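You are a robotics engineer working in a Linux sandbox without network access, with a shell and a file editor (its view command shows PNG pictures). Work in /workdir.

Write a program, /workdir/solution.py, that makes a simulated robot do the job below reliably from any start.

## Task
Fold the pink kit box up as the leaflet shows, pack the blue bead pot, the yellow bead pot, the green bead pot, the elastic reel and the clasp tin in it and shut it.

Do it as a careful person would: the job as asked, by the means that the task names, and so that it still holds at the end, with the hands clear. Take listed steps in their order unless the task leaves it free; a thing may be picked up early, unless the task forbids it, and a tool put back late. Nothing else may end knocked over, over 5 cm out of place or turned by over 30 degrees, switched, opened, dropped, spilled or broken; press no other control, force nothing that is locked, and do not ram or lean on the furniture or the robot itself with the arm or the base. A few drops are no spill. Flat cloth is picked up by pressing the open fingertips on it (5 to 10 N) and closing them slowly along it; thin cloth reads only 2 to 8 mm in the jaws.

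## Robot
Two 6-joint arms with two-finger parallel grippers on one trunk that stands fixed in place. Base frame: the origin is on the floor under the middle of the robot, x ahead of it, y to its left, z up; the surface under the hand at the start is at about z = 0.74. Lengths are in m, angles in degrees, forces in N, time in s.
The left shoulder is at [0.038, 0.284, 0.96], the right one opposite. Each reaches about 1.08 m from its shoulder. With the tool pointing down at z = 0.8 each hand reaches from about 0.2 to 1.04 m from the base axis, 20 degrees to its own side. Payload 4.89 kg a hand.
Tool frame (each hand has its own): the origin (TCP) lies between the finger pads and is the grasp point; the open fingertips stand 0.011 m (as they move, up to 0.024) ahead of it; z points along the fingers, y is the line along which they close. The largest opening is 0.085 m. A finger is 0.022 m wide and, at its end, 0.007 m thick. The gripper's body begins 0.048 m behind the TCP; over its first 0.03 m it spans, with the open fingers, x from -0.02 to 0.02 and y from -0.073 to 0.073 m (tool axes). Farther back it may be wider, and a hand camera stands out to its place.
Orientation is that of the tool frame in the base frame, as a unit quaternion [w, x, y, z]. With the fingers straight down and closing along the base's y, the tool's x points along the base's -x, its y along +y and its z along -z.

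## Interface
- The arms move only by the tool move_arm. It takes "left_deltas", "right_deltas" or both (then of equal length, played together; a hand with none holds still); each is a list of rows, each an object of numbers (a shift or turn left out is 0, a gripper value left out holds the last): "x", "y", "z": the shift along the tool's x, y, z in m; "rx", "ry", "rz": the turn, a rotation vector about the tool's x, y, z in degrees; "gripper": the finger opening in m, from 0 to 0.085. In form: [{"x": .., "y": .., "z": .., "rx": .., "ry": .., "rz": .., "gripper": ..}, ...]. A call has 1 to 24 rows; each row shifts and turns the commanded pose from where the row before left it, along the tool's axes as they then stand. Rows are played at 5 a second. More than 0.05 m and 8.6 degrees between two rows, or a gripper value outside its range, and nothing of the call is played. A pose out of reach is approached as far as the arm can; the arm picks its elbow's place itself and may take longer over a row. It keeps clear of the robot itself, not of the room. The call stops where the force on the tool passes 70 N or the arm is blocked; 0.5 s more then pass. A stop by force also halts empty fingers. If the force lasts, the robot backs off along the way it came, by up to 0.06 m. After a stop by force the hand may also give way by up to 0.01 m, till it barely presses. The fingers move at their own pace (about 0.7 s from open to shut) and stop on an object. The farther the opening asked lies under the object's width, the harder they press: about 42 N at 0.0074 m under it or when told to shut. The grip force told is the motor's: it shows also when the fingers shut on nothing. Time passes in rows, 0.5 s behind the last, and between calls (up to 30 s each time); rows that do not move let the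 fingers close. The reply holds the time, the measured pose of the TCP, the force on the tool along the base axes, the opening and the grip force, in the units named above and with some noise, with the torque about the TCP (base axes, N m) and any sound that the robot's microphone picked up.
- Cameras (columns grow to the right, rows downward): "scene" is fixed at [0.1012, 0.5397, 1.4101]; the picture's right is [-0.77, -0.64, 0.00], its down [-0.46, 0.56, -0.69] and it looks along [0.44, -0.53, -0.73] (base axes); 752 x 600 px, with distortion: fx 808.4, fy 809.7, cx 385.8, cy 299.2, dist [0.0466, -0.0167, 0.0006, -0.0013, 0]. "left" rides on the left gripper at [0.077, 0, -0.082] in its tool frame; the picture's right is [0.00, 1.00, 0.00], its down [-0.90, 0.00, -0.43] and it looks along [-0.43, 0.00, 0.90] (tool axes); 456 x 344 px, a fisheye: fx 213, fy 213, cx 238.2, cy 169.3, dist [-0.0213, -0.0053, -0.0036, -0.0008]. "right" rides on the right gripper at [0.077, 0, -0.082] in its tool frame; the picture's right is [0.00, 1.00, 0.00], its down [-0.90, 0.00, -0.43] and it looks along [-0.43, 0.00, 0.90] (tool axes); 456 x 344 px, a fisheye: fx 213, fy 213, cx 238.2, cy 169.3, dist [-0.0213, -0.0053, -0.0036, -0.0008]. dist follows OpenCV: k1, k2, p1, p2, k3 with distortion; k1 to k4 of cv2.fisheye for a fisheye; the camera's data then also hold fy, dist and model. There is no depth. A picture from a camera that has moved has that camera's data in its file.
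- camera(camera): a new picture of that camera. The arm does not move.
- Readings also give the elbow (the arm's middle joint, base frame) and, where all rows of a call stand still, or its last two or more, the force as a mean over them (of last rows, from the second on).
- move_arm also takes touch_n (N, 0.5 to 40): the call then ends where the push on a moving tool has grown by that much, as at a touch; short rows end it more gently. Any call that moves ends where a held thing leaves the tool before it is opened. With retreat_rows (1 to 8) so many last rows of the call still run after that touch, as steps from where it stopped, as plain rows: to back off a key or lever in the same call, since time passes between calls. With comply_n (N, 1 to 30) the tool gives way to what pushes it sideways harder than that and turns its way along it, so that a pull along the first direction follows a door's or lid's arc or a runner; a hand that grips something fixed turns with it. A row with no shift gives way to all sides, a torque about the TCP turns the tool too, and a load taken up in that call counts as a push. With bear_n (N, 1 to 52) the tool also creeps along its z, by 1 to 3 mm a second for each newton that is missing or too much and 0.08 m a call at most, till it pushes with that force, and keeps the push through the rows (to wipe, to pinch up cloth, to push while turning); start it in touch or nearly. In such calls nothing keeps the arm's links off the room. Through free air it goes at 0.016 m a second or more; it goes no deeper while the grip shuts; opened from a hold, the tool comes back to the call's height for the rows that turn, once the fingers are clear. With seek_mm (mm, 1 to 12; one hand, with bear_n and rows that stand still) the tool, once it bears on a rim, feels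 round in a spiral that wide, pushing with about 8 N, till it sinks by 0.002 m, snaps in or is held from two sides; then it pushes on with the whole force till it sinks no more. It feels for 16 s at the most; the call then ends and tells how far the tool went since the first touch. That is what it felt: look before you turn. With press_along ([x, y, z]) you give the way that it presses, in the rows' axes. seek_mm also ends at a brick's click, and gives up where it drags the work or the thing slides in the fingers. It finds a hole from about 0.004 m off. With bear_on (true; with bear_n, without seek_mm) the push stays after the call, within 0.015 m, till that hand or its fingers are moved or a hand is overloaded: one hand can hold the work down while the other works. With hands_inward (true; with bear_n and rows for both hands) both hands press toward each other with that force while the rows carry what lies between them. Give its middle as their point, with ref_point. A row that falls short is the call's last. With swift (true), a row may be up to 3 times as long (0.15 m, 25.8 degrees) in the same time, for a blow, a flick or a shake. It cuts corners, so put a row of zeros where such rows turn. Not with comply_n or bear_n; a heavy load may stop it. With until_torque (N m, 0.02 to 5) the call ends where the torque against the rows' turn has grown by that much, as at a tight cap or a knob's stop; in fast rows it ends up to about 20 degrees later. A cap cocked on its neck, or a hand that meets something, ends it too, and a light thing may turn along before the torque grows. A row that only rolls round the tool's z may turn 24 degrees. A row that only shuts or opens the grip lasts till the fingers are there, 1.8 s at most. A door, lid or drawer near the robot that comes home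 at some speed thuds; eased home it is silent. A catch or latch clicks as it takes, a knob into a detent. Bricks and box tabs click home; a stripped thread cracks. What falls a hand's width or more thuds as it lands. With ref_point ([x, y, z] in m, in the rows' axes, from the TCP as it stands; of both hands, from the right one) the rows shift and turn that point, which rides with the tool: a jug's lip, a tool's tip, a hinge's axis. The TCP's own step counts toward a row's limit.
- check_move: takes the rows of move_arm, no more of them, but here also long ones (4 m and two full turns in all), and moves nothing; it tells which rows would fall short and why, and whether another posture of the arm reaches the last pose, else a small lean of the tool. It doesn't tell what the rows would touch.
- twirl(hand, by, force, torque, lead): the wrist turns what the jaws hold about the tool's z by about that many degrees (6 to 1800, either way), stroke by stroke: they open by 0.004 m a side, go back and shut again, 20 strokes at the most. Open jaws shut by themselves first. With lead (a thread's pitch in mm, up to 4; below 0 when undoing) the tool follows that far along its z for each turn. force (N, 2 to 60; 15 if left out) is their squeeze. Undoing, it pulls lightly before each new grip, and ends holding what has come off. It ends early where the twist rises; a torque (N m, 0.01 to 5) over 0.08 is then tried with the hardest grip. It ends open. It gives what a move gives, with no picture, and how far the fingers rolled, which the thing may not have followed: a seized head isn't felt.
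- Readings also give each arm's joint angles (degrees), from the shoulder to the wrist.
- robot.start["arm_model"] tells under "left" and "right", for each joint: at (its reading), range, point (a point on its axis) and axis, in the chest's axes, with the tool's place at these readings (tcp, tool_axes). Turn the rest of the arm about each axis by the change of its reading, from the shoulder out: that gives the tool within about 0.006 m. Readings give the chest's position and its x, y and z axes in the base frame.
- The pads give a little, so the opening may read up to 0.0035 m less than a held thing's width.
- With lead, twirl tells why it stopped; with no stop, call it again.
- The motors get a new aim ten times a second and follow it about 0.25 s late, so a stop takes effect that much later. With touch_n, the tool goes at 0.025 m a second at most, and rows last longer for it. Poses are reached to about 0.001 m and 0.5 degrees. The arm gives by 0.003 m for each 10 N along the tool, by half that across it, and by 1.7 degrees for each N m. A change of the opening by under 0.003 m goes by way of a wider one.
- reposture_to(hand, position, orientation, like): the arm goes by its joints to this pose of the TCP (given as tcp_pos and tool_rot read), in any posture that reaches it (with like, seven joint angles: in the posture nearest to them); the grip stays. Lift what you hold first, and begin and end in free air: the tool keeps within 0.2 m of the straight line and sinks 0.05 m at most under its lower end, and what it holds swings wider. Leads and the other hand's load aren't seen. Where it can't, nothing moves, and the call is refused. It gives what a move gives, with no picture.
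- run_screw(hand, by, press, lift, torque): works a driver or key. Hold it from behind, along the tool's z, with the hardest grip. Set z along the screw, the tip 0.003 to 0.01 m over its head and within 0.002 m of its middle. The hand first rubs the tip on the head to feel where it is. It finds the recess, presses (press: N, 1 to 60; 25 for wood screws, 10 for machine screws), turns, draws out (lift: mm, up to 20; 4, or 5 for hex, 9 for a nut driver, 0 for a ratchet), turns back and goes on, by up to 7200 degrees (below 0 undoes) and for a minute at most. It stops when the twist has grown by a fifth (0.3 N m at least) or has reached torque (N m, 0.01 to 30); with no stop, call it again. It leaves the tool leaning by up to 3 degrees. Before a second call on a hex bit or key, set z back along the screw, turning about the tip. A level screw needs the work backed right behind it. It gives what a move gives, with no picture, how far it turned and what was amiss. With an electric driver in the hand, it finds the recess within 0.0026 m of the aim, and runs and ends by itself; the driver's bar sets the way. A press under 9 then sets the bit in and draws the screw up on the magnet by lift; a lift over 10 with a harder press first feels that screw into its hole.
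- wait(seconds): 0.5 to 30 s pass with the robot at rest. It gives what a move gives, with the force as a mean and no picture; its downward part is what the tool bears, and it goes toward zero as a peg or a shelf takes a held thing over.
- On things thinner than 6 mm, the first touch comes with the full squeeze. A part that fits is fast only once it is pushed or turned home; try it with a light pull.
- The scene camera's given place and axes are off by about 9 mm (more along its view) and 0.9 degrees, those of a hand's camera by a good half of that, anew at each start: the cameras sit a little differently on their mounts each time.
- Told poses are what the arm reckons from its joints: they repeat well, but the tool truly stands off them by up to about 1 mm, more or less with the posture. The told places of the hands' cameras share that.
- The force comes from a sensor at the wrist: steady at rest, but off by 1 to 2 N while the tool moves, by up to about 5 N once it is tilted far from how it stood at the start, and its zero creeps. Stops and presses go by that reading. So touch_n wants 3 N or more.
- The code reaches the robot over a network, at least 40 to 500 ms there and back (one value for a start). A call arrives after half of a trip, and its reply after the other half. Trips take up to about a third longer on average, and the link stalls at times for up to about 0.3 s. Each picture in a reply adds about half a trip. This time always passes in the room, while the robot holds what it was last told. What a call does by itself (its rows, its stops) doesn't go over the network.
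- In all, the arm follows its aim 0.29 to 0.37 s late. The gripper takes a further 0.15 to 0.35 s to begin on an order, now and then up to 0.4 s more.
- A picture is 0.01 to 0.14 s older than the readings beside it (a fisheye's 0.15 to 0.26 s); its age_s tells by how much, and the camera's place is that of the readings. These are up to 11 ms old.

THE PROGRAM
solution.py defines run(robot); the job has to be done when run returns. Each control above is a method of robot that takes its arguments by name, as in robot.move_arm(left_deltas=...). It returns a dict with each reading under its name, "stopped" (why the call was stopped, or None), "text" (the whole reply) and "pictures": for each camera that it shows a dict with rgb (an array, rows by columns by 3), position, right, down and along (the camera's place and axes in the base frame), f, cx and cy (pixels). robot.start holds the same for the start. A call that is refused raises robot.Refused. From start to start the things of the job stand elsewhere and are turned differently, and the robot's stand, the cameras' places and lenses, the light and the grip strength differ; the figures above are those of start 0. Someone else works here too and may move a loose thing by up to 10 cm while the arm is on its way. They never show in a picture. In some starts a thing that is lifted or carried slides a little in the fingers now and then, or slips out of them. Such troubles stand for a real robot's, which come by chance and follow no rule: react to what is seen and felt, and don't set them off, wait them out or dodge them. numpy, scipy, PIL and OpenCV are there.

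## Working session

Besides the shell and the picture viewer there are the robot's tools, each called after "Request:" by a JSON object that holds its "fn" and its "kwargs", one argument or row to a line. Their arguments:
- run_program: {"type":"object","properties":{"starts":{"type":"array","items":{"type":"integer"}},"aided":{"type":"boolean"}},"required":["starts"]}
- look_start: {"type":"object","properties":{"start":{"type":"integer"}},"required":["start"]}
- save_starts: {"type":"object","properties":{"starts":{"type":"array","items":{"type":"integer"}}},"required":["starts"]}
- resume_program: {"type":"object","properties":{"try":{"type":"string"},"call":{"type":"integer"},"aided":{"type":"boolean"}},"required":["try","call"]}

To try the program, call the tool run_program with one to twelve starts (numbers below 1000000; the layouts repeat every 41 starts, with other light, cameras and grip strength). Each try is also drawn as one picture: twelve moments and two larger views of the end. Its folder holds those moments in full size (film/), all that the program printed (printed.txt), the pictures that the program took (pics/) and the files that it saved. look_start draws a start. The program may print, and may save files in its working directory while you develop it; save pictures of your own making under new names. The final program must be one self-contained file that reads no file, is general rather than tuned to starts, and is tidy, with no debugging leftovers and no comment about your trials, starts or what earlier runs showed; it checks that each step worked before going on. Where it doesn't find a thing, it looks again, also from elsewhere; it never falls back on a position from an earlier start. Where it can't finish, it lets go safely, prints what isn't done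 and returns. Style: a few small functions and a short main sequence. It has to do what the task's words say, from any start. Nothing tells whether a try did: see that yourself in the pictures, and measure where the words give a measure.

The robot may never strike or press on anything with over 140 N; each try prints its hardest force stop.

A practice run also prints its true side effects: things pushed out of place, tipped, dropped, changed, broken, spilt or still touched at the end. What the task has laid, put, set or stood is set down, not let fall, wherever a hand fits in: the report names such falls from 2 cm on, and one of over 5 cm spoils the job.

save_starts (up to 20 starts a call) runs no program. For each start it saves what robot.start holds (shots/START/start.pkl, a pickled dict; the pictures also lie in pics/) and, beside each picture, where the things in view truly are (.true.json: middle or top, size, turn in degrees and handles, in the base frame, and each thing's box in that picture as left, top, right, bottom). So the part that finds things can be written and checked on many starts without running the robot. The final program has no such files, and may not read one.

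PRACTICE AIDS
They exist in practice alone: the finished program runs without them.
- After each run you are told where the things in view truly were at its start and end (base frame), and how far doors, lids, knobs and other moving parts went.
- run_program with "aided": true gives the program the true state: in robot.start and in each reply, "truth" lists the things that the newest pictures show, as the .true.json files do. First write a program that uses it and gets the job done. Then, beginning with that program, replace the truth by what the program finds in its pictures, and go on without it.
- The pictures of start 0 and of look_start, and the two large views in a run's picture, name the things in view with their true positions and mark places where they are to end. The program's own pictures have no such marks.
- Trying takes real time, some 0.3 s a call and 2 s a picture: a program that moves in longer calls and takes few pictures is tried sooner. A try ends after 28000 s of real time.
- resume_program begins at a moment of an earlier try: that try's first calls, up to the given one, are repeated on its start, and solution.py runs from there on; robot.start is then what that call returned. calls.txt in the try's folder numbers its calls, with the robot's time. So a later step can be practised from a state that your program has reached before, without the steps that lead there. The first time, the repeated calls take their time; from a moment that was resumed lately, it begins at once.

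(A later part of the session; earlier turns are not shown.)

Request:
{"fn": "run_program", "kwargs": {
  "starts": [310,313,317,320,322,288,299,304,316,323,291,287]
}}

```text
start 310: the program ran to its end; ended at 761 s after 307 calls; force stops 0; side effects: none; picture: runs/083_start310/film.png
truly, at the start (base frame, m): pink kit box middle [0.456, -0.121, 0.741], turned -165.0 degrees; bead pot middle [0.682, 0.007, 0.748], turned 10.0 degrees; pink kit box inside top [0.457, -0.122, 0.743], turned -165.0 degrees; bead pot middle [0.6, 0.145, 0.748], turned -36.0 degrees; bead pot middle [0.625, -0.067, 0.748], turned 169.0 degrees; elastic reel middle [0.669, -0.164, 0.748], turned 153.0 degrees; clasp tin middle [0.665, -0.266, 0.748], turned 59.0 degrees; pink kit box left front ear middle [0.527, 0.009, 0.741], turned to -0.0 degrees (shut 90.0, open 0.0); pink kit box inner wall middle [0.415, 0.037, 0.741], turned to 0.0 degrees (shut 90.0, open 0.0); pink kit box wall top middle [0.422, 0.01, 0.741], turned to -0.0 degrees (shut 90.0, open 0.0); pink kit box left lid wing middle [0.598, -0.302, 0.741], turned to 0.0 degrees (shut 90.0, open 0.0); pink kit box front wall middle [0.429, -0.017, 0.741], turned to -0.0 degrees (shut 90.0, open 0.0); pink kit box left side middle [0.555, -0.095, 0.741], turned to -0.0 degrees (shut 90.0, open 0.0); pink kit box lid flap middle [0.534, -0.416, 0.741], turned to 0.0 degrees (shut 90.0, open 0.0); orange t-shirt middle [0.537, 0.324, 0.77], its own corners (two of the hem, then the upper outer ends) [[0.555, 0.317, 0.745], [0.521, 0.375, 0.745], [0.499, 0.411, 0.749], [0.603, 0.251, 0.745]], the middle of its top edge [0.537, 0.439, 0.745], 24% lying open; pink kit box lid middle [0.509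, -0.322, 0.741], turned to 0.0 degrees (shut 90.0, open 0.0)
truly, at the end (base frame, m): pink kit box middle [0.439, -0.137, 0.741], turned -165.0 degrees; orange t-shirt middle [0.537, 0.324, 0.77], its own corners (two of the hem, then the upper outer ends) [[0.555, 0.317, 0.745], [0.521, 0.375, 0.745], [0.499, 0.411, 0.749], [0.603, 0.251, 0.745]], the middle of its top edge [0.537, 0.439, 0.745], 24% lying open; grey basket middle [0.53, 0.34, 0.76], turned -90.0 degrees; pink kit box back wall middle [0.46, -0.217, 0.767], turned to 87.4 degrees (shut 90.0, open 0.0); pink kit box lid middle [0.44, -0.144, 0.792], turned to 92.2 degrees (shut 90.0, open 0.0); pink kit box right lid wing middle [0.369, -0.159, 0.773], turned to 87.9 degrees (shut 90.0, open 0.0); pink kit box right side middle [0.365, -0.157, 0.767], turned to 89.7 degrees (shut 90.0, open 0.0); pink kit box left lid wing middle [0.509, -0.122, 0.773], turned to 90.6 degrees (shut 90.0, open 0.0); pink kit box left side middle [0.513, -0.117, 0.767], turned to 89.6 degrees (shut 90.0, open 0.0)
truly, parts that move: pink kit box left front ear turns from 90 (shut) to 0 (open) degrees: -0 at the start, -30.4 to 167.5 on the way, 89.6 at the end; pink kit box inner wall turns from 90 (shut) to 0 (open) degrees: 0 at the start, 0 to 108.3 on the way, 97.8 at the end; pink kit box wall top turns from 90 (shut) to 0 (open) degrees: -0 at the start, -0 to 96.9 on the way, 81.3 at the end; pink kit box left lid wing turns from 90 (shut) to 0 (open) degrees: 0 at the start, 0 to 151.4 on the way, 90.6 at the end; pink kit box front wall turns from 90 (shut) to 0 (open) degrees: -0 at the start, -0.2 to 90.5 on the way, 89.5 at the end; pink kit box left side turns from 90 (shut) to 0 (open) degrees: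 -0 at the start, -0 to 147.3 on the way, 89.6 at the end; pink kit box lid flap turns from 90 (shut) to 0 (open) degrees: 0 at the start, 0 to 146 on the way, 87.5 at the end; pink kit box lid turns from 90 (shut) to 0 (open) degrees: 0 at the start, -1.7 to 92.2 on the way, 92.2 at the end
clasp tin packed: the clasp tin has slipped out
clasp tin packed: the clasp tin first had to be drawn into the open
The box is packed and shut.

start 313: the program ran to its end; ended at 711 s after 295 calls; force stops 0; side effects: none; picture: runs/083_start313/film.png
truly, at the start (base frame, m): pink kit box middle [0.6, 0.064, 0.741], turned 134.0 degrees; bead pot middle [0.941, 0.042, 0.748], turned 62.0 degrees; pink kit box inside top [0.598, 0.063, 0.743], turned 134.0 degrees; bead pot middle [0.823, -0.048, 0.748], turned -152.0 degrees; bead pot middle [0.775, -0.11, 0.748], turned -145.0 degrees; elastic reel middle [0.838, 0.055, 0.748], turned -133.0 degrees; clasp tin middle [0.698, -0.185, 0.748], turned -17.0 degrees; pink kit box right front ear middle [0.605, 0.211, 0.741], turned to -0.0 degrees (shut 90.0, open 0.0); pink kit box inner wall middle [0.716, 0.178, 0.741], turned to 0.0 degrees (shut 90.0, open 0.0); pink kit box wall top middle [0.696, 0.158, 0.741], turned to -0.0 degrees (shut 90.0, open 0.0); pink kit box front wall middle [0.676, 0.138, 0.741], turned to -0.0 degrees (shut 90.0, open 0.0); pink kit box left lid wing middle [0.512, -0.149, 0.741], turned to 0.0 degrees (shut 90.0, open 0.0); pink kit box right side middle [0.529, 0.136, 0.741], turned to -0.0 degrees (shut 90.0, open 0.0); pink kit box left back ear middle [0.595, -0.083, 0.741], turned to 0.0 degrees (shut 90.0, open 0.0); pink kit box left front ear middle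 [0.747, 0.066, 0.741], turned to -0.0 degrees (shut 90.0, open 0.0); orange t-shirt middle [0.963, 0.273, 0.77], its own corners (two of the hem, then the upper outer ends) [[0.97, 0.255, 0.745], [0.987, 0.321, 0.745], [0.997, 0.362, 0.749], [0.958, 0.175, 0.745]], the middle of its top edge [1.044, 0.355, 0.745], 24% lying open
truly, at the end (base frame, m): pink kit box middle [0.616, 0.117, 0.741], turned 126.0 degrees; pink kit box right side middle [0.571, 0.18, 0.767], turned to 89.8 degrees (shut 90.0, open 0.0); pink kit box right lid wing middle [0.571, 0.173, 0.77], turned to 92.7 degrees (shut 90.0, open 0.0); pink kit box right back ear middle [0.524, 0.111, 0.767], turned to 89.4 degrees (shut 90.0, open 0.0)
truly, parts that move: pink kit box right front ear turns from 90 (shut) to 0 (open) degrees: -0 at the start, -43.4 to 168.8 on the way, 89.6 at the end; pink kit box inner wall turns from 90 (shut) to 0 (open) degrees: 0 at the start, 0 to 99.9 on the way, 96 at the end; pink kit box wall top turns from 90 (shut) to 0 (open) degrees: -0 at the start, -0 to 97.1 on the way, 83.1 at the end; pink kit box front wall turns from 90 (shut) to 0 (open) degrees: -0 at the start, -0.1 to 90.5 on the way, 89.5 at the end; pink kit box left lid wing turns from 90 (shut) to 0 (open) degrees: 0 at the start, 0 to 154.8 on the way, 92.5 at the end; pink kit box right side turns from 90 (shut) to 0 (open) degrees: -0 at the start, -0 to 150.3 on the way, 89.8 at the end; pink kit box left back ear turns from 90 (shut) to 0 (open) degrees: 0 at the start, -30.4 to 169 on the way, 89.4 at the end; pink kit box left front ear turns from 90 (shut) to 0 (open) degrees: -0 at the start, -30.4 to 168 on the way, 89.6 at the end
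The box is packed and shut.

start 317: the program ran to its end; ended at 845 s after 317 calls; force stops 0; side effects: none; picture: runs/083_start317/film.png
truly, at the start (base frame, m): pink kit box middle [0.428, 0.059, 0.741], turned 169.0 degrees; bead pot middle [0.614, 0.125, 0.748], turned 104.0 degrees; pink kit box inside top [0.428, 0.058, 0.743], turned 169.0 degrees; bead pot middle [0.603, 0.041, 0.748], turned -33.0 degrees; bead pot middle [0.592, 0.247, 0.748], turned 110.0 degrees; elastic reel middle [0.599, -0.099, 0.748], turned -77.0 degrees; clasp tin middle [0.589, -0.177, 0.748], turned -76.0 degrees; leaflet middle [0.788, -0.032, 0.873], turned -83.0 degrees; orange t-shirt middle [0.487, 0.424, 0.77], its own corners (two of the hem, then the upper outer ends) [[0.505, 0.416, 0.745], [0.471, 0.475, 0.745], [0.449, 0.511, 0.749], [0.553, 0.351, 0.745]], the middle of its top edge [0.487, 0.539, 0.745], 24% lying open; pink kit box left front ear middle [0.549, 0.145, 0.741], turned to -0.0 degrees (shut 90.0, open 0.0); pink kit box inner wall middle [0.46, 0.219, 0.741], turned to 0.0 degrees (shut 90.0, open 0.0); grey basket middle [0.48, 0.44, 0.76], turned -90.0 degrees; pink kit box left lid wing middle [0.476, -0.166, 0.741], turned to 0.0 degrees (shut 90.0, open 0.0); pink kit box wall top middle [0.455, 0.192, 0.741], turned to -0.0 degrees (shut 90.0, open 0.0); pink kit box front wall middle [0.449, 0.164, 0.741], turned to -0.0 degrees (shut 90.0, open 0.0); pink kit box left back ear middle [0.507, -0.065, 0.741], turned to 0.0 degrees (shut 90.0, open 0.0)
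truly, at the end (base frame, m): pink kit box middle [0.442, 0.039, 0.741], turned 173.0 degrees; orange t-shirt middle [0.487, 0.424, 0.77], its own corners (two of the hem, then the upper outer ends) [[0.505, 0.416, 0.745], [0.471, 0.475, 0.745], [0.449, 0.511, 0.749], [0.553, 0.351, 0.745]], the middle of its top edge [0.487, 0.539, 0.745], 24% lying open; grey basket middle [0.48, 0.44, 0.76], turned -90.0 degrees; pink kit box wall top middle [0.451, 0.117, 0.792], turned to 82.0 degrees (shut 90.0, open 0.0); pink kit box front wall middle [0.451, 0.12, 0.767], turned to 89.5 degrees (shut 90.0, open 0.0); pink kit box lid flap middle [0.45, 0.109, 0.773], turned to 87.7 degrees (shut 90.0, open 0.0); pink kit box inner wall middle [0.45, 0.113, 0.768], turned to 97.1 degrees (shut 90.0, open 0.0)
truly, parts that move: pink kit box left front ear turns from 90 (shut) to 0 (open) degrees: -0 at the start, -27.9 to 166.9 on the way, 89.6 at the end; pink kit box inner wall turns from 90 (shut) to 0 (open) degrees: 0 at the start, 0 to 99.3 on the way, 97.1 at the end; pink kit box left lid wing turns from 90 (shut) to 0 (open) degrees: 0 at the start, 0 to 149.9 on the way, 89.5 at the end; pink kit box wall top turns from 90 (shut) to 0 (open) degrees: -0 at the start, -0 to 97.4 on the way, 82 at the end; pink kit box front wall turns from 90 (shut) to 0 (open) degrees: -0 at the start, -0.1 to 90.5 on the way, 89.5 at the end; pink kit box left back ear turns from 90 (shut) to 0 (open) degrees: 0 at the start, -27.9 to 167.4 on the way, 89.4 at the end; pink kit box lid turns from 90 (shut) to 0 (open) degrees: 0 at the start, -1 to 91.9 on the way, 91.9 at the end; pink kit box lid flap turns from 90 (shut) to 0 (open) degrees: 0 at the start, 0 to 141.5 on the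 way, 87.7 at the end
elastic reel packed: the elastic reel has slipped out
The box is packed and shut.

start 320: the program ran to its end; ended at 642 s after 292 calls; force stops 0; side effects: none; picture: runs/083_start320/film.png
truly, at the start (base frame, m): pink kit box middle [0.391, 0.091, 0.741], turned 178.0 degrees; bead pot middle [0.557, 0.164, 0.748], turned -92.0 degrees; pink kit box inside top [0.391, 0.089, 0.743], turned 178.0 degrees; bead pot middle [0.581, 0.066, 0.748], turned -80.0 degrees; bead pot middle [0.57, 0.001, 0.748], turned -102.0 degrees; elastic reel middle [0.552, -0.132, 0.748], turned 110.0 degrees; clasp tin middle [0.613, -0.242, 0.748], turned -34.0 degrees; pink kit box left front ear middle [0.495, 0.195, 0.741], turned to -0.0 degrees (shut 90.0, open 0.0); leaflet middle [0.781, 0.101, 0.873], turned -80.0 degrees; pink kit box left side middle [0.493, 0.088, 0.741], turned to -0.0 degrees (shut 90.0, open 0.0); orange t-shirt middle [0.487, 0.424, 0.77], its own corners (two of the hem, then the upper outer ends) [[0.505, 0.416, 0.745], [0.471, 0.475, 0.745], [0.449, 0.511, 0.749], [0.553, 0.351, 0.745]], the middle of its top edge [0.487, 0.539, 0.745], 24% lying open; pink kit box inner wall middle [0.395, 0.254, 0.741], turned to 0.0 degrees (shut 90.0, open 0.0); pink kit box wall top middle [0.395, 0.226, 0.741], turned to -0.0 degrees (shut 90.0, open 0.0); pink kit box front wall middle [0.394, 0.197, 0.741], turned to -0.0 degrees (shut 90.0, open 0.0); grey basket middle [0.48, 0.44, 0.76], turned -90.0 degrees; pink kit box left back ear middle [0.49, -0.018, 0.741], turned to 0.0 degrees (shut 90.0, open 0.0)
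truly, at the end (base frame, m): pink kit box inside top [0.395, 0.052, 0.743], turned 177.0 degrees; orange t-shirt middle [0.487, 0.424, 0.77], its own corners (two of the hem, then the upper outer ends) [[0.505, 0.416, 0.745], [0.471, 0.475, 0.745], [0.449, 0.511, 0.749], [0.553, 0.351, 0.745]], the middle of its top edge [0.487, 0.539, 0.745], 24% lying open; grey basket middle [0.48, 0.44, 0.76], turned -90.0 degrees; pink kit box wall top middle [0.399, 0.132, 0.792], turned to 80.9 degrees (shut 90.0, open 0.0); pink kit box front wall middle [0.4, 0.135, 0.767], turned to 89.5 degrees (shut 90.0, open 0.0); pink kit box inner wall middle [0.399, 0.128, 0.768], turned to 98.2 degrees (shut 90.0, open 0.0); pink kit box lid flap middle [0.399, 0.124, 0.77], turned to 86.7 degrees (shut 90.0, open 0.0)
truly, parts that move: pink kit box left front ear turns from 90 (shut) to 0 (open) degrees: -0 at the start, -30.1 to 167.9 on the way, 89.6 at the end; pink kit box left side turns from 90 (shut) to 0 (open) degrees: -0 at the start, -0 to 147.2 on the way, 89.7 at the end; pink kit box inner wall turns from 90 (shut) to 0 (open) degrees: 0 at the start, 0 to 100.2 on the way, 98.2 at the end; pink kit box wall top turns from 90 (shut) to 0 (open) degrees: -0 at the start, -0 to 97 on the way, 80.9 at the end; pink kit box front wall turns from 90 (shut) to 0 (open) degrees: -0 at the start, -0.1 to 90.5 on the way, 89.5 at the end; pink kit box left back ear turns from 90 (shut) to 0 (open) degrees: 0 at the start, -30 to 166.9 on the way, 89.4 at the end; pink kit box left lid wing turns from 90 (shut) to 0 (open) degrees: 0 at the start, 0 to 150.3 on the way, 89.7 at the end; pink kit box lid turns from 90 (shut) to 0 (open) degrees: 0 at the start, -0.2 to 93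 on the way, 93 at the end
The box is packed and shut.

start 322: the program ran to its end; ended at 779 s after 299 calls; force stops 0; side effects: none; picture: runs/083_start322/film.png
truly, at the start (base frame, m): pink kit box middle [0.617, 0.092, 0.741], turned 133.0 degrees; bead pot middle [0.849, 0.081, 0.748], turned -18.0 degrees; pink kit box inside top [0.616, 0.09, 0.743], turned 133.0 degrees; bead pot middle [0.815, 0.013, 0.748], turned -146.0 degrees; bead pot middle [0.724, -0.068, 0.748], turned -139.0 degrees; elastic reel middle [0.657, -0.123, 0.748], turned -176.0 degrees; clasp tin middle [0.584, -0.193, 0.748], turned 78.0 degrees; pink kit box inner wall middle [0.737, 0.203, 0.741], turned to 0.0 degrees (shut 90.0, open 0.0); pink kit box right front ear middle [0.627, 0.239, 0.741], turned to -0.0 degrees (shut 90.0, open 0.0); pink kit box wall top middle [0.716, 0.184, 0.741], turned to -0.0 degrees (shut 90.0, open 0.0); pink kit box front wall middle [0.695, 0.164, 0.741], turned to -0.0 degrees (shut 90.0, open 0.0); leaflet middle [0.809, -0.202, 0.873], turned -138.0 degrees; pink kit box right side middle [0.548, 0.166, 0.741], turned to -0.0 degrees (shut 90.0, open 0.0); pink kit box left front ear middle [0.765, 0.091, 0.741], turned to -0.0 degrees (shut 90.0, open 0.0); pink kit box left lid wing middle [0.525, -0.119, 0.741], turned to 0.0 degrees (shut 90.0, open 0.0); orange t-shirt middle [0.963, 0.344, 0.77], its own corners (two of the hem, then the upper outer ends) [[0.97, 0.326, 0.745], [0.987, 0.391, 0.745], [0.997, 0.432, 0.749], [0.958, 0.246, 0.745]], the middle of its top edge [1.044, 0.426, 0.745], 24% lying open
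truly, at the end (base frame, m): pink kit box right side middle [0.578, 0.17, 0.767], turned to 89.7 degrees (shut 90.0, open 0.0); pink kit box right lid wing middle [0.579, 0.164, 0.772], turned to 92.8 degrees (shut 90.0, open 0.0)
truly, parts that move: pink kit box inner wall turns from 90 (shut) to 0 (open) degrees: 0 at the start, 0 to 105 on the way, 97.2 at the end; pink kit box right front ear turns from 90 (shut) to 0 (open) degrees: -0 at the start, -35.4 to 168.2 on the way, 89.6 at the end; pink kit box wall top turns from 90 (shut) to 0 (open) degrees: -0 at the start, -0 to 97.1 on the way, 81.9 at the end; pink kit box front wall turns from 90 (shut) to 0 (open) degrees: -0 at the start, -0.1 to 90.4 on the way, 89.5 at the end; pink kit box right side turns from 90 (shut) to 0 (open) degrees: -0 at the start, -0 to 148.4 on the way, 89.7 at the end; pink kit box left front ear turns from 90 (shut) to 0 (open) degrees: -0 at the start, -27.9 to 168.5 on the way, 89.6 at the end; pink kit box left lid wing turns from 90 (shut) to 0 (open) degrees: 0 at the start, 0 to 154.1 on the way, 92.1 at the end; pink kit box left back ear turns from 90 (shut) to 0 (open) degrees: 0 at the start, -27.9 to 169.1 on the way, 89.4 at the end
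The box is packed and shut.

start 288: the program ran to its end; ended at 716 s after 318 calls; force stops 0; side effects: none; picture: runs/083_start288/film.png
truly, at the start (base frame, m): pink kit box middle [0.341, 0.008, 0.741], turned -180.0 degrees; bead pot middle [0.466, 0.201, 0.748], turned -145.0 degrees; pink kit box inside top [0.341, 0.007, 0.743], turned -180.0 degrees; bead pot middle [0.553, 0.153, 0.748], turned -145.0 degrees; bead pot middle [0.556, -0.137, 0.748], turned 127.0 degrees; elastic reel middle [0.523, -0.021, 0.748], turned -111.0 degrees; clasp tin middle [0.534, -0.232, 0.748], turned -153.0 degrees; leaflet middle [0.714, -0.028, 0.873], turned -87.0 degrees; pink kit box left lid wing middle [0.433, -0.203, 0.741], turned to 0.0 degrees (shut 90.0, open 0.0); pink kit box left back ear middle [0.443, -0.098, 0.741], turned to 0.0 degrees (shut 90.0, open 0.0); orange t-shirt middle [0.437, 0.424, 0.77], its own corners (two of the hem, then the upper outer ends) [[0.455, 0.416, 0.745], [0.421, 0.475, 0.745], [0.399, 0.511, 0.749], [0.503, 0.351, 0.745]], the middle of its top edge [0.437, 0.539, 0.745], 24% lying open; pink kit box lid middle [0.342, -0.2, 0.741], turned to 0.0 degrees (shut 90.0, open 0.0); pink kit box lid flap middle [0.342, -0.297, 0.741], turned to 0.0 degrees (shut 90.0, open 0.0); grey basket middle [0.43, 0.44, 0.76], turned -90.0 degrees; pink kit box left side middle [0.443, 0.008, 0.741], turned to -0.0 degrees (shut 90.0, open 0.0); pink kit box back wall middle [0.342, -0.099, 0.741], turned to -0.0 degrees (shut 90.0, open 0.0)
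truly, at the end (base frame, m): pink kit box middle [0.384, 0.056, 0.741], turned -179.0 degrees; pink kit box inside top [0.384, 0.055, 0.743], turned -179.0 degrees; orange t-shirt middle [0.437, 0.424, 0.77], its own corners (two of the hem, then the upper outer ends) [[0.455, 0.416, 0.745], [0.421, 0.475, 0.745], [0.399, 0.511, 0.749], [0.503, 0.351, 0.745]], the middle of its top edge [0.437, 0.539, 0.745], 24% lying open; grey basket middle [0.43, 0.44, 0.76], turned -90.0 degrees; pink kit box wall top middle [0.382, 0.135, 0.792], turned to 82.8 degrees (shut 90.0, open 0.0); pink kit box front wall middle [0.382, 0.138, 0.767], turned to 89.5 degrees (shut 90.0, open 0.0); pink kit box inner wall middle [0.382, 0.131, 0.768], turned to 96.4 degrees (shut 90.0, open 0.0); pink kit box lid flap middle [0.382, 0.127, 0.771], turned to 87.1 degrees (shut 90.0, open 0.0)
truly, parts that move: pink kit box left lid wing turns from 90 (shut) to 0 (open) degrees: 0 at the start, 0 to 151.3 on the way, 90.3 at the end; pink kit box left back ear turns from 90 (shut) to 0 (open) degrees: 0 at the start, -45.3 to 166.8 on the way, 89.4 at the end; pink kit box lid turns from 90 (shut) to 0 (open) degrees: 0 at the start, -1.4 to 92.6 on the way, 92.6 at the end; pink kit box lid flap turns from 90 (shut) to 0 (open) degrees: 0 at the start, 0 to 140.5 on the way, 87.1 at the end; pink kit box left side turns from 90 (shut) to 0 (open) degrees: -0 at the start, -0 to 150.9 on the way, 89.8 at the end; pink kit box back wall turns from 90 (shut) to 0 (open) degrees: -0 at the start, -0.2 to 35.9 on the way, 35.8 at the end; pink kit box inner wall turns from 90 (shut) to 0 (open) degrees: 0 at the start, 0 to 100 on the way, 96.4 at the end; pink kit box wall top turns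 from 90 (shut) to 0 (open) degrees: -0 at the start, -0 to 96.8 on the way, 82.8 at the end
The box is packed and shut.

start 299: the program ran to its end; ended at 690 s after 298 calls; force stops 0; side effects: none; picture: runs/083_start299/film.png
truly, at the start (base frame, m): pink kit box middle [0.408, 0.1, 0.741], turned 174.0 degrees; bead pot middle [0.606, 0.156, 0.748], turned -164.0 degrees; pink kit box inside top [0.408, 0.098, 0.743], turned 174.0 degrees; bead pot middle [0.633, 0.248, 0.748], turned 96.0 degrees; bead pot middle [0.555, -0.112, 0.748], turned -70.0 degrees; elastic reel middle [0.601, 0.052, 0.748], turned 165.0 degrees; clasp tin middle [0.657, -0.215, 0.748], turned 25.0 degrees; pink kit box left lid wing middle [0.477, -0.12, 0.741], turned to 0.0 degrees (shut 90.0, open 0.0); pink kit box left back ear middle [0.498, -0.017, 0.741], turned to 0.0 degrees (shut 90.0, open 0.0); leaflet middle [0.774, 0.047, 0.873], turned -91.0 degrees; orange t-shirt middle [0.487, 0.424, 0.77], its own corners (two of the hem, then the upper outer ends) [[0.505, 0.416, 0.745], [0.471, 0.475, 0.745], [0.449, 0.511, 0.749], [0.553, 0.351, 0.745]], the middle of its top edge [0.487, 0.539, 0.745], 24% lying open; pink kit box lid middle [0.386, -0.108, 0.741], turned to 0.0 degrees (shut 90.0, open 0.0); pink kit box lid flap middle [0.376, -0.204, 0.741], turned to 0.0 degrees (shut 90.0, open 0.0); pink kit box left front ear middle [0.521, 0.196, 0.741], turned to -0.0 degrees (shut 90.0, open 0.0); pink kit box back wall middle [0.397, -0.007, 0.741], turned to -0.0 degrees (shut 90.0, open 0.0); pink kit box left side middle [0.509, 0.089, 0.741], turned to -0.0 degrees (shut 90.0, open 0.0)
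truly, at the end (base frame, m): pink kit box inside top [0.413, 0.035, 0.743], turned 177.0 degrees; orange t-shirt middle [0.487, 0.424, 0.77], its own corners (two of the hem, then the upper outer ends) [[0.505, 0.416, 0.745], [0.471, 0.475, 0.745], [0.449, 0.511, 0.749], [0.553, 0.351, 0.745]], the middle of its top edge [0.487, 0.539, 0.745], 24% lying open; grey basket middle [0.48, 0.44, 0.76], turned -90.0 degrees; pink kit box wall top middle [0.417, 0.115, 0.792], turned to 82.7 degrees (shut 90.0, open 0.0); pink kit box front wall middle [0.417, 0.118, 0.767], turned to 89.5 degrees (shut 90.0, open 0.0); pink kit box inner wall middle [0.417, 0.111, 0.768], turned to 96.4 degrees (shut 90.0, open 0.0)
truly, parts that move: pink kit box left lid wing turns from 90 (shut) to 0 (open) degrees: 0 at the start, 0 to 157.7 on the way, 94.4 at the end; pink kit box left back ear turns from 90 (shut) to 0 (open) degrees: 0 at the start, -40 to 167.1 on the way, 89.4 at the end; pink kit box lid turns from 90 (shut) to 0 (open) degrees: 0 at the start, -1.6 to 93.3 on the way, 93.3 at the end; pink kit box lid flap turns from 90 (shut) to 0 (open) degrees: 0 at the start, 0 to 140.4 on the way, 86.4 at the end; pink kit box left front ear turns from 90 (shut) to 0 (open) degrees: -0 at the start, -40 to 170.1 on the way, 89.6 at the end; pink kit box back wall turns from 90 (shut) to 0 (open) degrees: -0 at the start, -0.1 to 36 on the way, 36 at the end; pink kit box left side turns from 90 (shut) to 0 (open) degrees: -0 at the start, -0 to 149.6 on the way, 89.8 at the end; pink kit box inner wall turns from 90 (shut) to 0 (open) degrees: 0 at the start, 0 to 99.5 on the way, 96.4 at the end
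The box is packed and shut.

start 304: the program ran to its end; ended at 777 s after 303 calls; force stops 0; side effects: none; picture: runs/083_start304/film.png
truly, at the start (base frame, m): pink kit box middle [0.396, 0.088, 0.741], turned -175.0 degrees; bead pot middle [0.6, 0.238, 0.748], turned -57.0 degrees; pink kit box inside top [0.396, 0.087, 0.743], turned -175.0 degrees; bead pot middle [0.492, 0.298, 0.748], turned 101.0 degrees; bead pot middle [0.594, 0.046, 0.748], turned -47.0 degrees; elastic reel middle [0.592, -0.02, 0.748], turned -90.0 degrees; clasp tin middle [0.585, -0.101, 0.748], turned -64.0 degrees; orange t-shirt middle [0.487, 0.474, 0.77], its own corners (two of the hem, then the upper outer ends) [[0.505, 0.466, 0.745], [0.471, 0.525, 0.745], [0.449, 0.561, 0.749], [0.553, 0.401, 0.745]], the middle of its top edge [0.487, 0.589, 0.745], 24% lying open; pink kit box left lid wing middle [0.504, -0.115, 0.741], turned to 0.0 degrees (shut 90.0, open 0.0); grey basket middle [0.48, 0.49, 0.76], turned -90.0 degrees; pink kit box left front ear middle [0.489, 0.204, 0.741], turned to -0.0 degrees (shut 90.0, open 0.0); pink kit box inner wall middle [0.383, 0.251, 0.741], turned to 0.0 degrees (shut 90.0, open 0.0); pink kit box left back ear middle [0.505, -0.01, 0.741], turned to 0.0 degrees (shut 90.0, open 0.0); leaflet middle [0.767, 0.073, 0.873], turned -82.0 degrees; pink kit box wall top middle [0.385, 0.223, 0.741], turned to -0.0 degrees (shut 90.0, open 0.0); pink kit box front wall middle [0.388, 0.195, 0.741], turned to -0.0 degrees (shut 90.0, open 0.0)
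truly, at the end (base frame, m): pink kit box inside top [0.387, 0.057, 0.743], turned -176.0 degrees; orange t-shirt middle [0.487, 0.474, 0.77], its own corners (two of the hem, then the upper outer ends) [[0.505, 0.466, 0.745], [0.471, 0.525, 0.745], [0.449, 0.561, 0.749], [0.553, 0.401, 0.745]], the middle of its top edge [0.487, 0.589, 0.745], 24% lying open; grey basket middle [0.48, 0.49, 0.76], turned -90.0 degrees; pink kit box wall top middle [0.38, 0.137, 0.792], turned to 81.6 degrees (shut 90.0, open 0.0); pink kit box front wall middle [0.38, 0.14, 0.767], turned to 89.5 degrees (shut 90.0, open 0.0); pink kit box lid flap middle [0.381, 0.129, 0.774], turned to 87.9 degrees (shut 90.0, open 0.0); pink kit box inner wall middle [0.381, 0.133, 0.768], turned to 97.5 degrees (shut 90.0, open 0.0)
truly, parts that move: pink kit box left lid wing turns from 90 (shut) to 0 (open) degrees: 0 at the start, 0 to 147.4 on the way, 88 at the end; pink kit box left front ear turns from 90 (shut) to 0 (open) degrees: -0 at the start, -27.9 to 171.9 on the way, 89.6 at the end; pink kit box inner wall turns from 90 (shut) to 0 (open) degrees: 0 at the start, 0 to 100.2 on the way, 97.5 at the end; pink kit box left back ear turns from 90 (shut) to 0 (open) degrees: 0 at the start, -27.9 to 166.2 on the way, 89.4 at the end; pink kit box wall top turns from 90 (shut) to 0 (open) degrees: -0 at the start, -0 to 96.5 on the way, 81.6 at the end; pink kit box front wall turns from 90 (shut) to 0 (open) degrees: -0 at the start, -0.1 to 90.5 on the way, 89.5 at the end; pink kit box lid turns from 90 (shut) to 0 (open) degrees: 0 at the start, -1.2 to 91.8 on the way, 91.6 at the end; pink kit box lid flap turns from 90 (shut) to 0 (open) degrees: 0 at the start, 0 to 145.1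 on the way, 87.9 at the end
The box is packed and shut.

start 316: the program ran to its end; ended at 713 s after 305 calls; force stops 0; side effects: none; picture: runs/083_start316/film.png
truly, at the start (base frame, m): pink kit box middle [0.403, 0.142, 0.741], turned 178.0 degrees; bead pot middle [0.604, 0.242, 0.748], turned 17.0 degrees; pink kit box inside top [0.403, 0.14, 0.743], turned 178.0 degrees; bead pot middle [0.61, 0.144, 0.748], turned -95.0 degrees; bead pot middle [0.595, 0.067, 0.748], turned -96.0 degrees; elastic reel middle [0.599, -0.047, 0.748], turned -148.0 degrees; clasp tin middle [0.563, -0.18, 0.748], turned -118.0 degrees; pink kit box left lid wing middle [0.486, -0.073, 0.741], turned to 0.0 degrees (shut 90.0, open 0.0); pink kit box left front ear middle [0.508, 0.245, 0.741], turned to -0.0 degrees (shut 90.0, open 0.0); pink kit box lid flap middle [0.391, -0.163, 0.741], turned to 0.0 degrees (shut 90.0, open 0.0); orange t-shirt middle [0.487, 0.474, 0.77], its own corners (two of the hem, then the upper outer ends) [[0.505, 0.466, 0.745], [0.471, 0.525, 0.745], [0.449, 0.561, 0.749], [0.553, 0.401, 0.745]], the middle of its top edge [0.487, 0.589, 0.745], 24% lying open; pink kit box lid middle [0.395, -0.066, 0.741], turned to 0.0 degrees (shut 90.0, open 0.0); pink kit box left back ear middle [0.5, 0.032, 0.741], turned to 0.0 degrees (shut 90.0, open 0.0); leaflet middle [0.754, 0.089, 0.873], turned -87.0 degrees; grey basket middle [0.48, 0.49, 0.76], turned -90.0 degrees; pink kit box inner wall middle [0.409, 0.305, 0.741], turned to 0.0 degrees (shut 90.0, open 0.0)
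truly, at the end (base frame, m): pink kit box inside top [0.385, 0.07, 0.743], turned -180.0 degrees; orange t-shirt middle [0.487, 0.474, 0.77], its own corners (two of the hem, then the upper outer ends) [[0.505, 0.466, 0.745], [0.471, 0.525, 0.745], [0.449, 0.561, 0.749], [0.553, 0.401, 0.745]], the middle of its top edge [0.487, 0.589, 0.745], 24% lying open; grey basket middle [0.48, 0.49, 0.76], turned -90.0 degrees; pink kit box wall top middle [0.384, 0.15, 0.792], turned to 82.4 degrees (shut 90.0, open 0.0); pink kit box front wall middle [0.384, 0.154, 0.767], turned to 89.5 degrees (shut 90.0, open 0.0); pink kit box inner wall middle [0.384, 0.147, 0.768], turned to 96.7 degrees (shut 90.0, open 0.0); pink kit box lid flap middle [0.384, 0.142, 0.771], turned to 87.2 degrees (shut 90.0, open 0.0); pink kit box lid middle [0.385, 0.065, 0.792], turned to 92.5 degrees (shut 90.0, open 0.0)
truly, parts that move: pink kit box left lid wing turns from 90 (shut) to 0 (open) degrees: 0 at the start, 0 to 156.7 on the way, 93.8 at the end; pink kit box left front ear turns from 90 (shut) to 0 (open) degrees: -0 at the start, -27.9 to 166.2 on the way, 89.6 at the end; pink kit box lid flap turns from 90 (shut) to 0 (open) degrees: 0 at the start, 0 to 143.2 on the way, 87.2 at the end; pink kit box lid turns from 90 (shut) to 0 (open) degrees: 0 at the start, -1.3 to 92.5 on the way, 92.5 at the end; pink kit box left back ear turns from 90 (shut) to 0 (open) degrees: 0 at the start, -27.9 to 170 on the way, 89.4 at the end; pink kit box inner wall turns from 90 (shut) to 0 (open) degrees: 0 at the start, 0 to 99.5 on the way, 96.7 at the end; pink kit box wall top turns from 90 (shut) to 0 (open) degrees: -0 at the start, -0 to 97.3 on the way, 82.4 at the end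; pink kit box front wall turns from 90 (shut) to 0 (open) degrees: -0 at the start, -0.1 to 90.5 on the way, 89.5 at the end
The box is packed and shut.

start 323: the program ran to its end; ended at 752 s after 289 calls; force stops 0; side effects: none; picture: runs/083_start323/film.png
truly, at the start (base frame, m): pink kit box middle [0.365, 0.152, 0.741], turned -167.0 degrees; bead pot middle [0.551, 0.249, 0.748], turned -87.0 degrees; pink kit box inside top [0.365, 0.151, 0.743], turned -167.0 degrees; bead pot middle [0.508, 0.322, 0.748], turned 126.0 degrees; bead pot middle [0.578, 0.189, 0.748], turned 25.0 degrees; elastic reel middle [0.563, 0.081, 0.748], turned 15.0 degrees; clasp tin middle [0.558, -0.019, 0.748], turned 72.0 degrees; pink kit box left lid wing middle [0.501, -0.034, 0.741], turned to 0.0 degrees (shut 90.0, open 0.0); orange t-shirt middle [0.487, 0.524, 0.77], its own corners (two of the hem, then the upper outer ends) [[0.505, 0.516, 0.745], [0.471, 0.575, 0.745], [0.449, 0.611, 0.749], [0.553, 0.451, 0.745]], the middle of its top edge [0.487, 0.639, 0.745], 24% lying open; leaflet middle [0.75, 0.054, 0.873], turned -84.0 degrees; pink kit box left back ear middle [0.487, 0.071, 0.741], turned to 0.0 degrees (shut 90.0, open 0.0); grey basket middle [0.48, 0.54, 0.76], turned -90.0 degrees; pink kit box lid middle [0.411, -0.051, 0.741], turned to 0.0 degrees (shut 90.0, open 0.0); pink kit box back wall middle [0.388, 0.048, 0.741], turned to -0.0 degrees (shut 90.0, open 0.0); pink kit box lid flap middle [0.432, -0.145, 0.741], turned to 0.0 degrees (shut 90.0, open 0.0); pink kit box left front ear middle [0.44, 0.28, 0.741], turned to -0.0 degrees (shut 90.0, open 0.0)
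truly, at the end (base frame, m): pink kit box middle [0.404, 0.031, 0.741], turned -164.0 degrees; pink kit box inside top [0.405, 0.029, 0.743], turned -164.0 degrees; orange t-shirt middle [0.487, 0.524, 0.77], its own corners (two of the hem, then the upper outer ends) [[0.505, 0.516, 0.745], [0.471, 0.575, 0.745], [0.449, 0.611, 0.749], [0.553, 0.451, 0.745]], the middle of its top edge [0.487, 0.639, 0.745], 24% lying open; grey basket middle [0.48, 0.54, 0.76], turned -90.0 degrees; pink kit box wall top middle [0.383, 0.107, 0.792], turned to 81.8 degrees (shut 90.0, open 0.0); pink kit box front wall middle [0.382, 0.11, 0.767], turned to 89.5 degrees (shut 90.0, open 0.0); pink kit box inner wall middle [0.384, 0.103, 0.768], turned to 97.3 degrees (shut 90.0, open 0.0); pink kit box lid flap middle [0.385, 0.099, 0.772], turned to 87.4 degrees (shut 90.0, open 0.0)
truly, parts that move: pink kit box left lid wing turns from 90 (shut) to 0 (open) degrees: 0 at the start, 0 to 151.8 on the way, 90.6 at the end; pink kit box left back ear turns from 90 (shut) to 0 (open) degrees: 0 at the start, -42.5 to 166.7 on the way, 89.4 at the end; pink kit box lid turns from 90 (shut) to 0 (open) degrees: 0 at the start, -1.3 to 92.2 on the way, 92.2 at the end; pink kit box back wall turns from 90 (shut) to 0 (open) degrees: -0 at the start, -0.1 to 38.1 on the way, 38 at the end; pink kit box lid flap turns from 90 (shut) to 0 (open) degrees: 0 at the start, 0 to 146.5 on the way, 87.4 at the end; pink kit box left front ear turns from 90 (shut) to 0 (open) degrees: -0 at the start, -42.6 to 169.4 on the way, 89.6 at the end; pink kit box inner wall turns from 90 (shut) to 0 (open) degrees: 0 at the start, 0 to 100.1 on the way, 97.3 at the end; pink kit box wall top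 turns from 90 (shut) to 0 (open) degrees: -0 at the start, -0 to 97.4 on the way, 81.8 at the end
The box is packed and shut.

start 291: the program ran to its end; ended at 787 s after 335 calls; force stops 0; side effects: none; picture: runs/083_start291/film.png
truly, at the start (base frame, m): pink kit box middle [0.616, 0.07, 0.741], turned 111.0 degrees; bead pot middle [0.941, 0.058, 0.748], turned -154.0 degrees; pink kit box inside top [0.615, 0.069, 0.743], turned 111.0 degrees; bead pot middle [0.794, -0.042, 0.748], turned -111.0 degrees; bead pot middle [0.734, -0.108, 0.748], turned 148.0 degrees; elastic reel middle [0.589, -0.137, 0.748], turned -143.0 degrees; clasp tin middle [0.58, -0.227, 0.748], turned -7.0 degrees; leaflet middle [0.839, -0.254, 0.873], turned -124.0 degrees; pink kit box right front ear middle [0.68, 0.203, 0.741], turned to -0.0 degrees (shut 90.0, open 0.0); pink kit box right side middle [0.58, 0.164, 0.741], turned to -0.0 degrees (shut 90.0, open 0.0); pink kit box front wall middle [0.716, 0.108, 0.741], turned to -0.0 degrees (shut 90.0, open 0.0); pink kit box right back ear middle [0.481, 0.126, 0.741], turned to 0.0 degrees (shut 90.0, open 0.0); pink kit box wall top middle [0.742, 0.118, 0.741], turned to -0.0 degrees (shut 90.0, open 0.0); pink kit box inner wall middle [0.768, 0.128, 0.741], turned to 0.0 degrees (shut 90.0, open 0.0); pink kit box back wall middle [0.517, 0.031, 0.741], turned to -0.0 degrees (shut 90.0, open 0.0); pink kit box left front ear middle [0.753, 0.014, 0.741], turned to -0.0 degrees (shut 90.0, open 0.0)
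truly, at the end (base frame, m): pink kit box middle [0.622, 0.086, 0.741], turned 118.0 degrees; pink kit box right lid wing middle [0.585, 0.147, 0.772], turned to 90.9 degrees (shut 90.0, open 0.0); pink kit box right side middle [0.586, 0.153, 0.767], turned to 89.5 degrees (shut 90.0, open 0.0)
truly, parts that move: pink kit box right front ear turns from 90 (shut) to 0 (open) degrees: -0 at the start, -27.9 to 170.1 on the way, 89.6 at the end; pink kit box right side turns from 90 (shut) to 0 (open) degrees: -0 at the start, -0 to 146.6 on the way, 89.5 at the end; pink kit box front wall turns from 90 (shut) to 0 (open) degrees: -0 at the start, -0.1 to 90.5 on the way, 89.5 at the end; pink kit box right back ear turns from 90 (shut) to 0 (open) degrees: 0 at the start, -27.9 to 170.2 on the way, 88.2 at the end; pink kit box wall top turns from 90 (shut) to 0 (open) degrees: -0 at the start, -0 to 97.9 on the way, 81.8 at the end; pink kit box inner wall turns from 90 (shut) to 0 (open) degrees: 0 at the start, 0 to 108.6 on the way, 97.3 at the end; pink kit box back wall turns from 90 (shut) to 0 (open) degrees: -0 at the start, -0.2 to 37.8 on the way, 37.8 at the end; pink kit box left front ear turns from 90 (shut) to 0 (open) degrees: -0 at the start, -32.5 to 168.1 on the way, 89.6 at the end
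back wall up: the back wall rests at 130 degrees
back wall up: the back wall rests at 129 degrees
The box is packed and shut.

start 287: the program ran to its end; ended at 732 s after 305 calls; force stops 0; side effects: none; picture: runs/083_start287/film.png
truly, at the start (base frame, m): pink kit box middle [0.415, 0.101, 0.741], turned 146.0 degrees; bead pot middle [0.607, 0.204, 0.748], turned -14.0 degrees; pink kit box inside top [0.414, 0.1, 0.743], turned 146.0 degrees; bead pot middle [0.581, 0.005, 0.748], turned -115.0 degrees; bead pot middle [0.568, -0.076, 0.748], turned 145.0 degrees; elastic reel middle [0.49, -0.17, 0.748], turned -113.0 degrees; clasp tin middle [0.523, -0.245, 0.748], turned -84.0 degrees; pink kit box inner wall middle [0.507, 0.236, 0.741], turned to 0.0 degrees (shut 90.0, open 0.0); pink kit box wall top middle [0.491, 0.213, 0.741], turned to -0.0 degrees (shut 90.0, open 0.0); pink kit box front wall middle [0.475, 0.19, 0.741], turned to -0.0 degrees (shut 90.0, open 0.0); pink kit box left front ear middle [0.559, 0.133, 0.741], turned to -0.0 degrees (shut 90.0, open 0.0); pink kit box right front ear middle [0.391, 0.247, 0.741], turned to -0.0 degrees (shut 90.0, open 0.0); leaflet middle [0.782, -0.011, 0.873], turned -100.0 degrees; orange t-shirt middle [0.487, 0.424, 0.77], its own corners (two of the hem, then the upper outer ends) [[0.505, 0.416, 0.745], [0.471, 0.475, 0.745], [0.449, 0.511, 0.749], [0.553, 0.351, 0.745]], the middle of its top edge [0.487, 0.539, 0.745], 24% lying open; pink kit box left side middle [0.499, 0.044, 0.741], turned to -0.0 degrees (shut 90.0, open 0.0); pink kit box right side middle [0.331, 0.159, 0.741], turned to -0.0 degrees (shut 90.0, open 0.0)
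truly, at the end (base frame, m): pink kit box middle [0.468, 0.125, 0.741], turned 154.0 degrees; bead pot middle [0.464, 0.12, 0.751], turned -20.0 degrees; pink kit box inside top [0.467, 0.123, 0.743], turned 154.0 degrees; bead pot middle [0.501, 0.103, 0.751], turned -147.0 degrees; bead pot middle [0.425, 0.141, 0.751], turned -162.0 degrees; elastic reel middle [0.486, 0.163, 0.751], turned -139.0 degrees; clasp tin middle [0.446, 0.085, 0.751], turned -26.0 degrees; orange t-shirt middle [0.487, 0.424, 0.77], its own corners (two of the hem, then the upper outer ends) [[0.505, 0.416, 0.745], [0.471, 0.475, 0.745], [0.449, 0.511, 0.749], [0.553, 0.351, 0.745]], the middle of its top edge [0.487, 0.539, 0.745], 24% lying open; grey basket middle [0.48, 0.44, 0.76], turned -90.0 degrees; pink kit box right front ear middle [0.46, 0.216, 0.767], turned to 89.6 degrees (shut 90.0, open 0.0); pink kit box wall top middle [0.503, 0.195, 0.792], turned to 82.6 degrees (shut 90.0, open 0.0); pink kit box lid flap middle [0.364, -0.087, 0.884], turned to 72.4 degrees (shut 90.0, open 0.0); pink kit box front wall middle [0.504, 0.198, 0.767], turned to 89.5 degrees (shut 90.0, open 0.0); pink kit box inner wall middle [0.501, 0.192, 0.768], turned to 96.5 degrees (shut 90.0, open 0.0); pink kit box right side middle [0.399, 0.158, 0.767], turned to 89.8 degrees (shut 90.0, open 0.0); pink kit box left front ear middle [0.545, 0.174, 0.767], turned to 89.6 degrees (shut 90.0, open 0.0)
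truly, parts that move: pink kit box inner wall turns from 90 (shut) to 0 (open) degrees: 0 at the start, 0 to 99.4 on the way, 96.5 at the end; pink kit box wall top turns from 90 (shut) to 0 (open) degrees: -0 at the start, -0 to 96.6 on the way, 82.6 at the end; pink kit box front wall turns from 90 (shut) to 0 (open) degrees: -0 at the start, -0.1 to 90.5 on the way, 89.5 at the end; pink kit box left front ear turns from 90 (shut) to 0 (open) degrees: -0 at the start, -39.1 to 167.8 on the way, 89.6 at the end; pink kit box right front ear turns from 90 (shut) to 0 (open) degrees: -0 at the start, -32.6 to 170.3 on the way, 89.6 at the end; pink kit box left side turns from 90 (shut) to 0 (open) degrees: -0 at the start, -0 to 149.3 on the way, 89.8 at the end; pink kit box right side turns from 90 (shut) to 0 (open) degrees: -0 at the start, -0 to 147.8 on the way, 89.8 at the end; pink kit box left lid wing turns from 90 (shut) to 0 (open) degrees: 0 at the start, 0 to 152.3 on the way, 91.1 at the end
lid shut: there is no room for the hands
lid shut: there is no room for the hands
lid shut: there is no room for the hands
lid shut: there is no room for the hands
lid shut: there is no room for the hands
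lid shut: there is no room for the hands
Not done: lid shut
```

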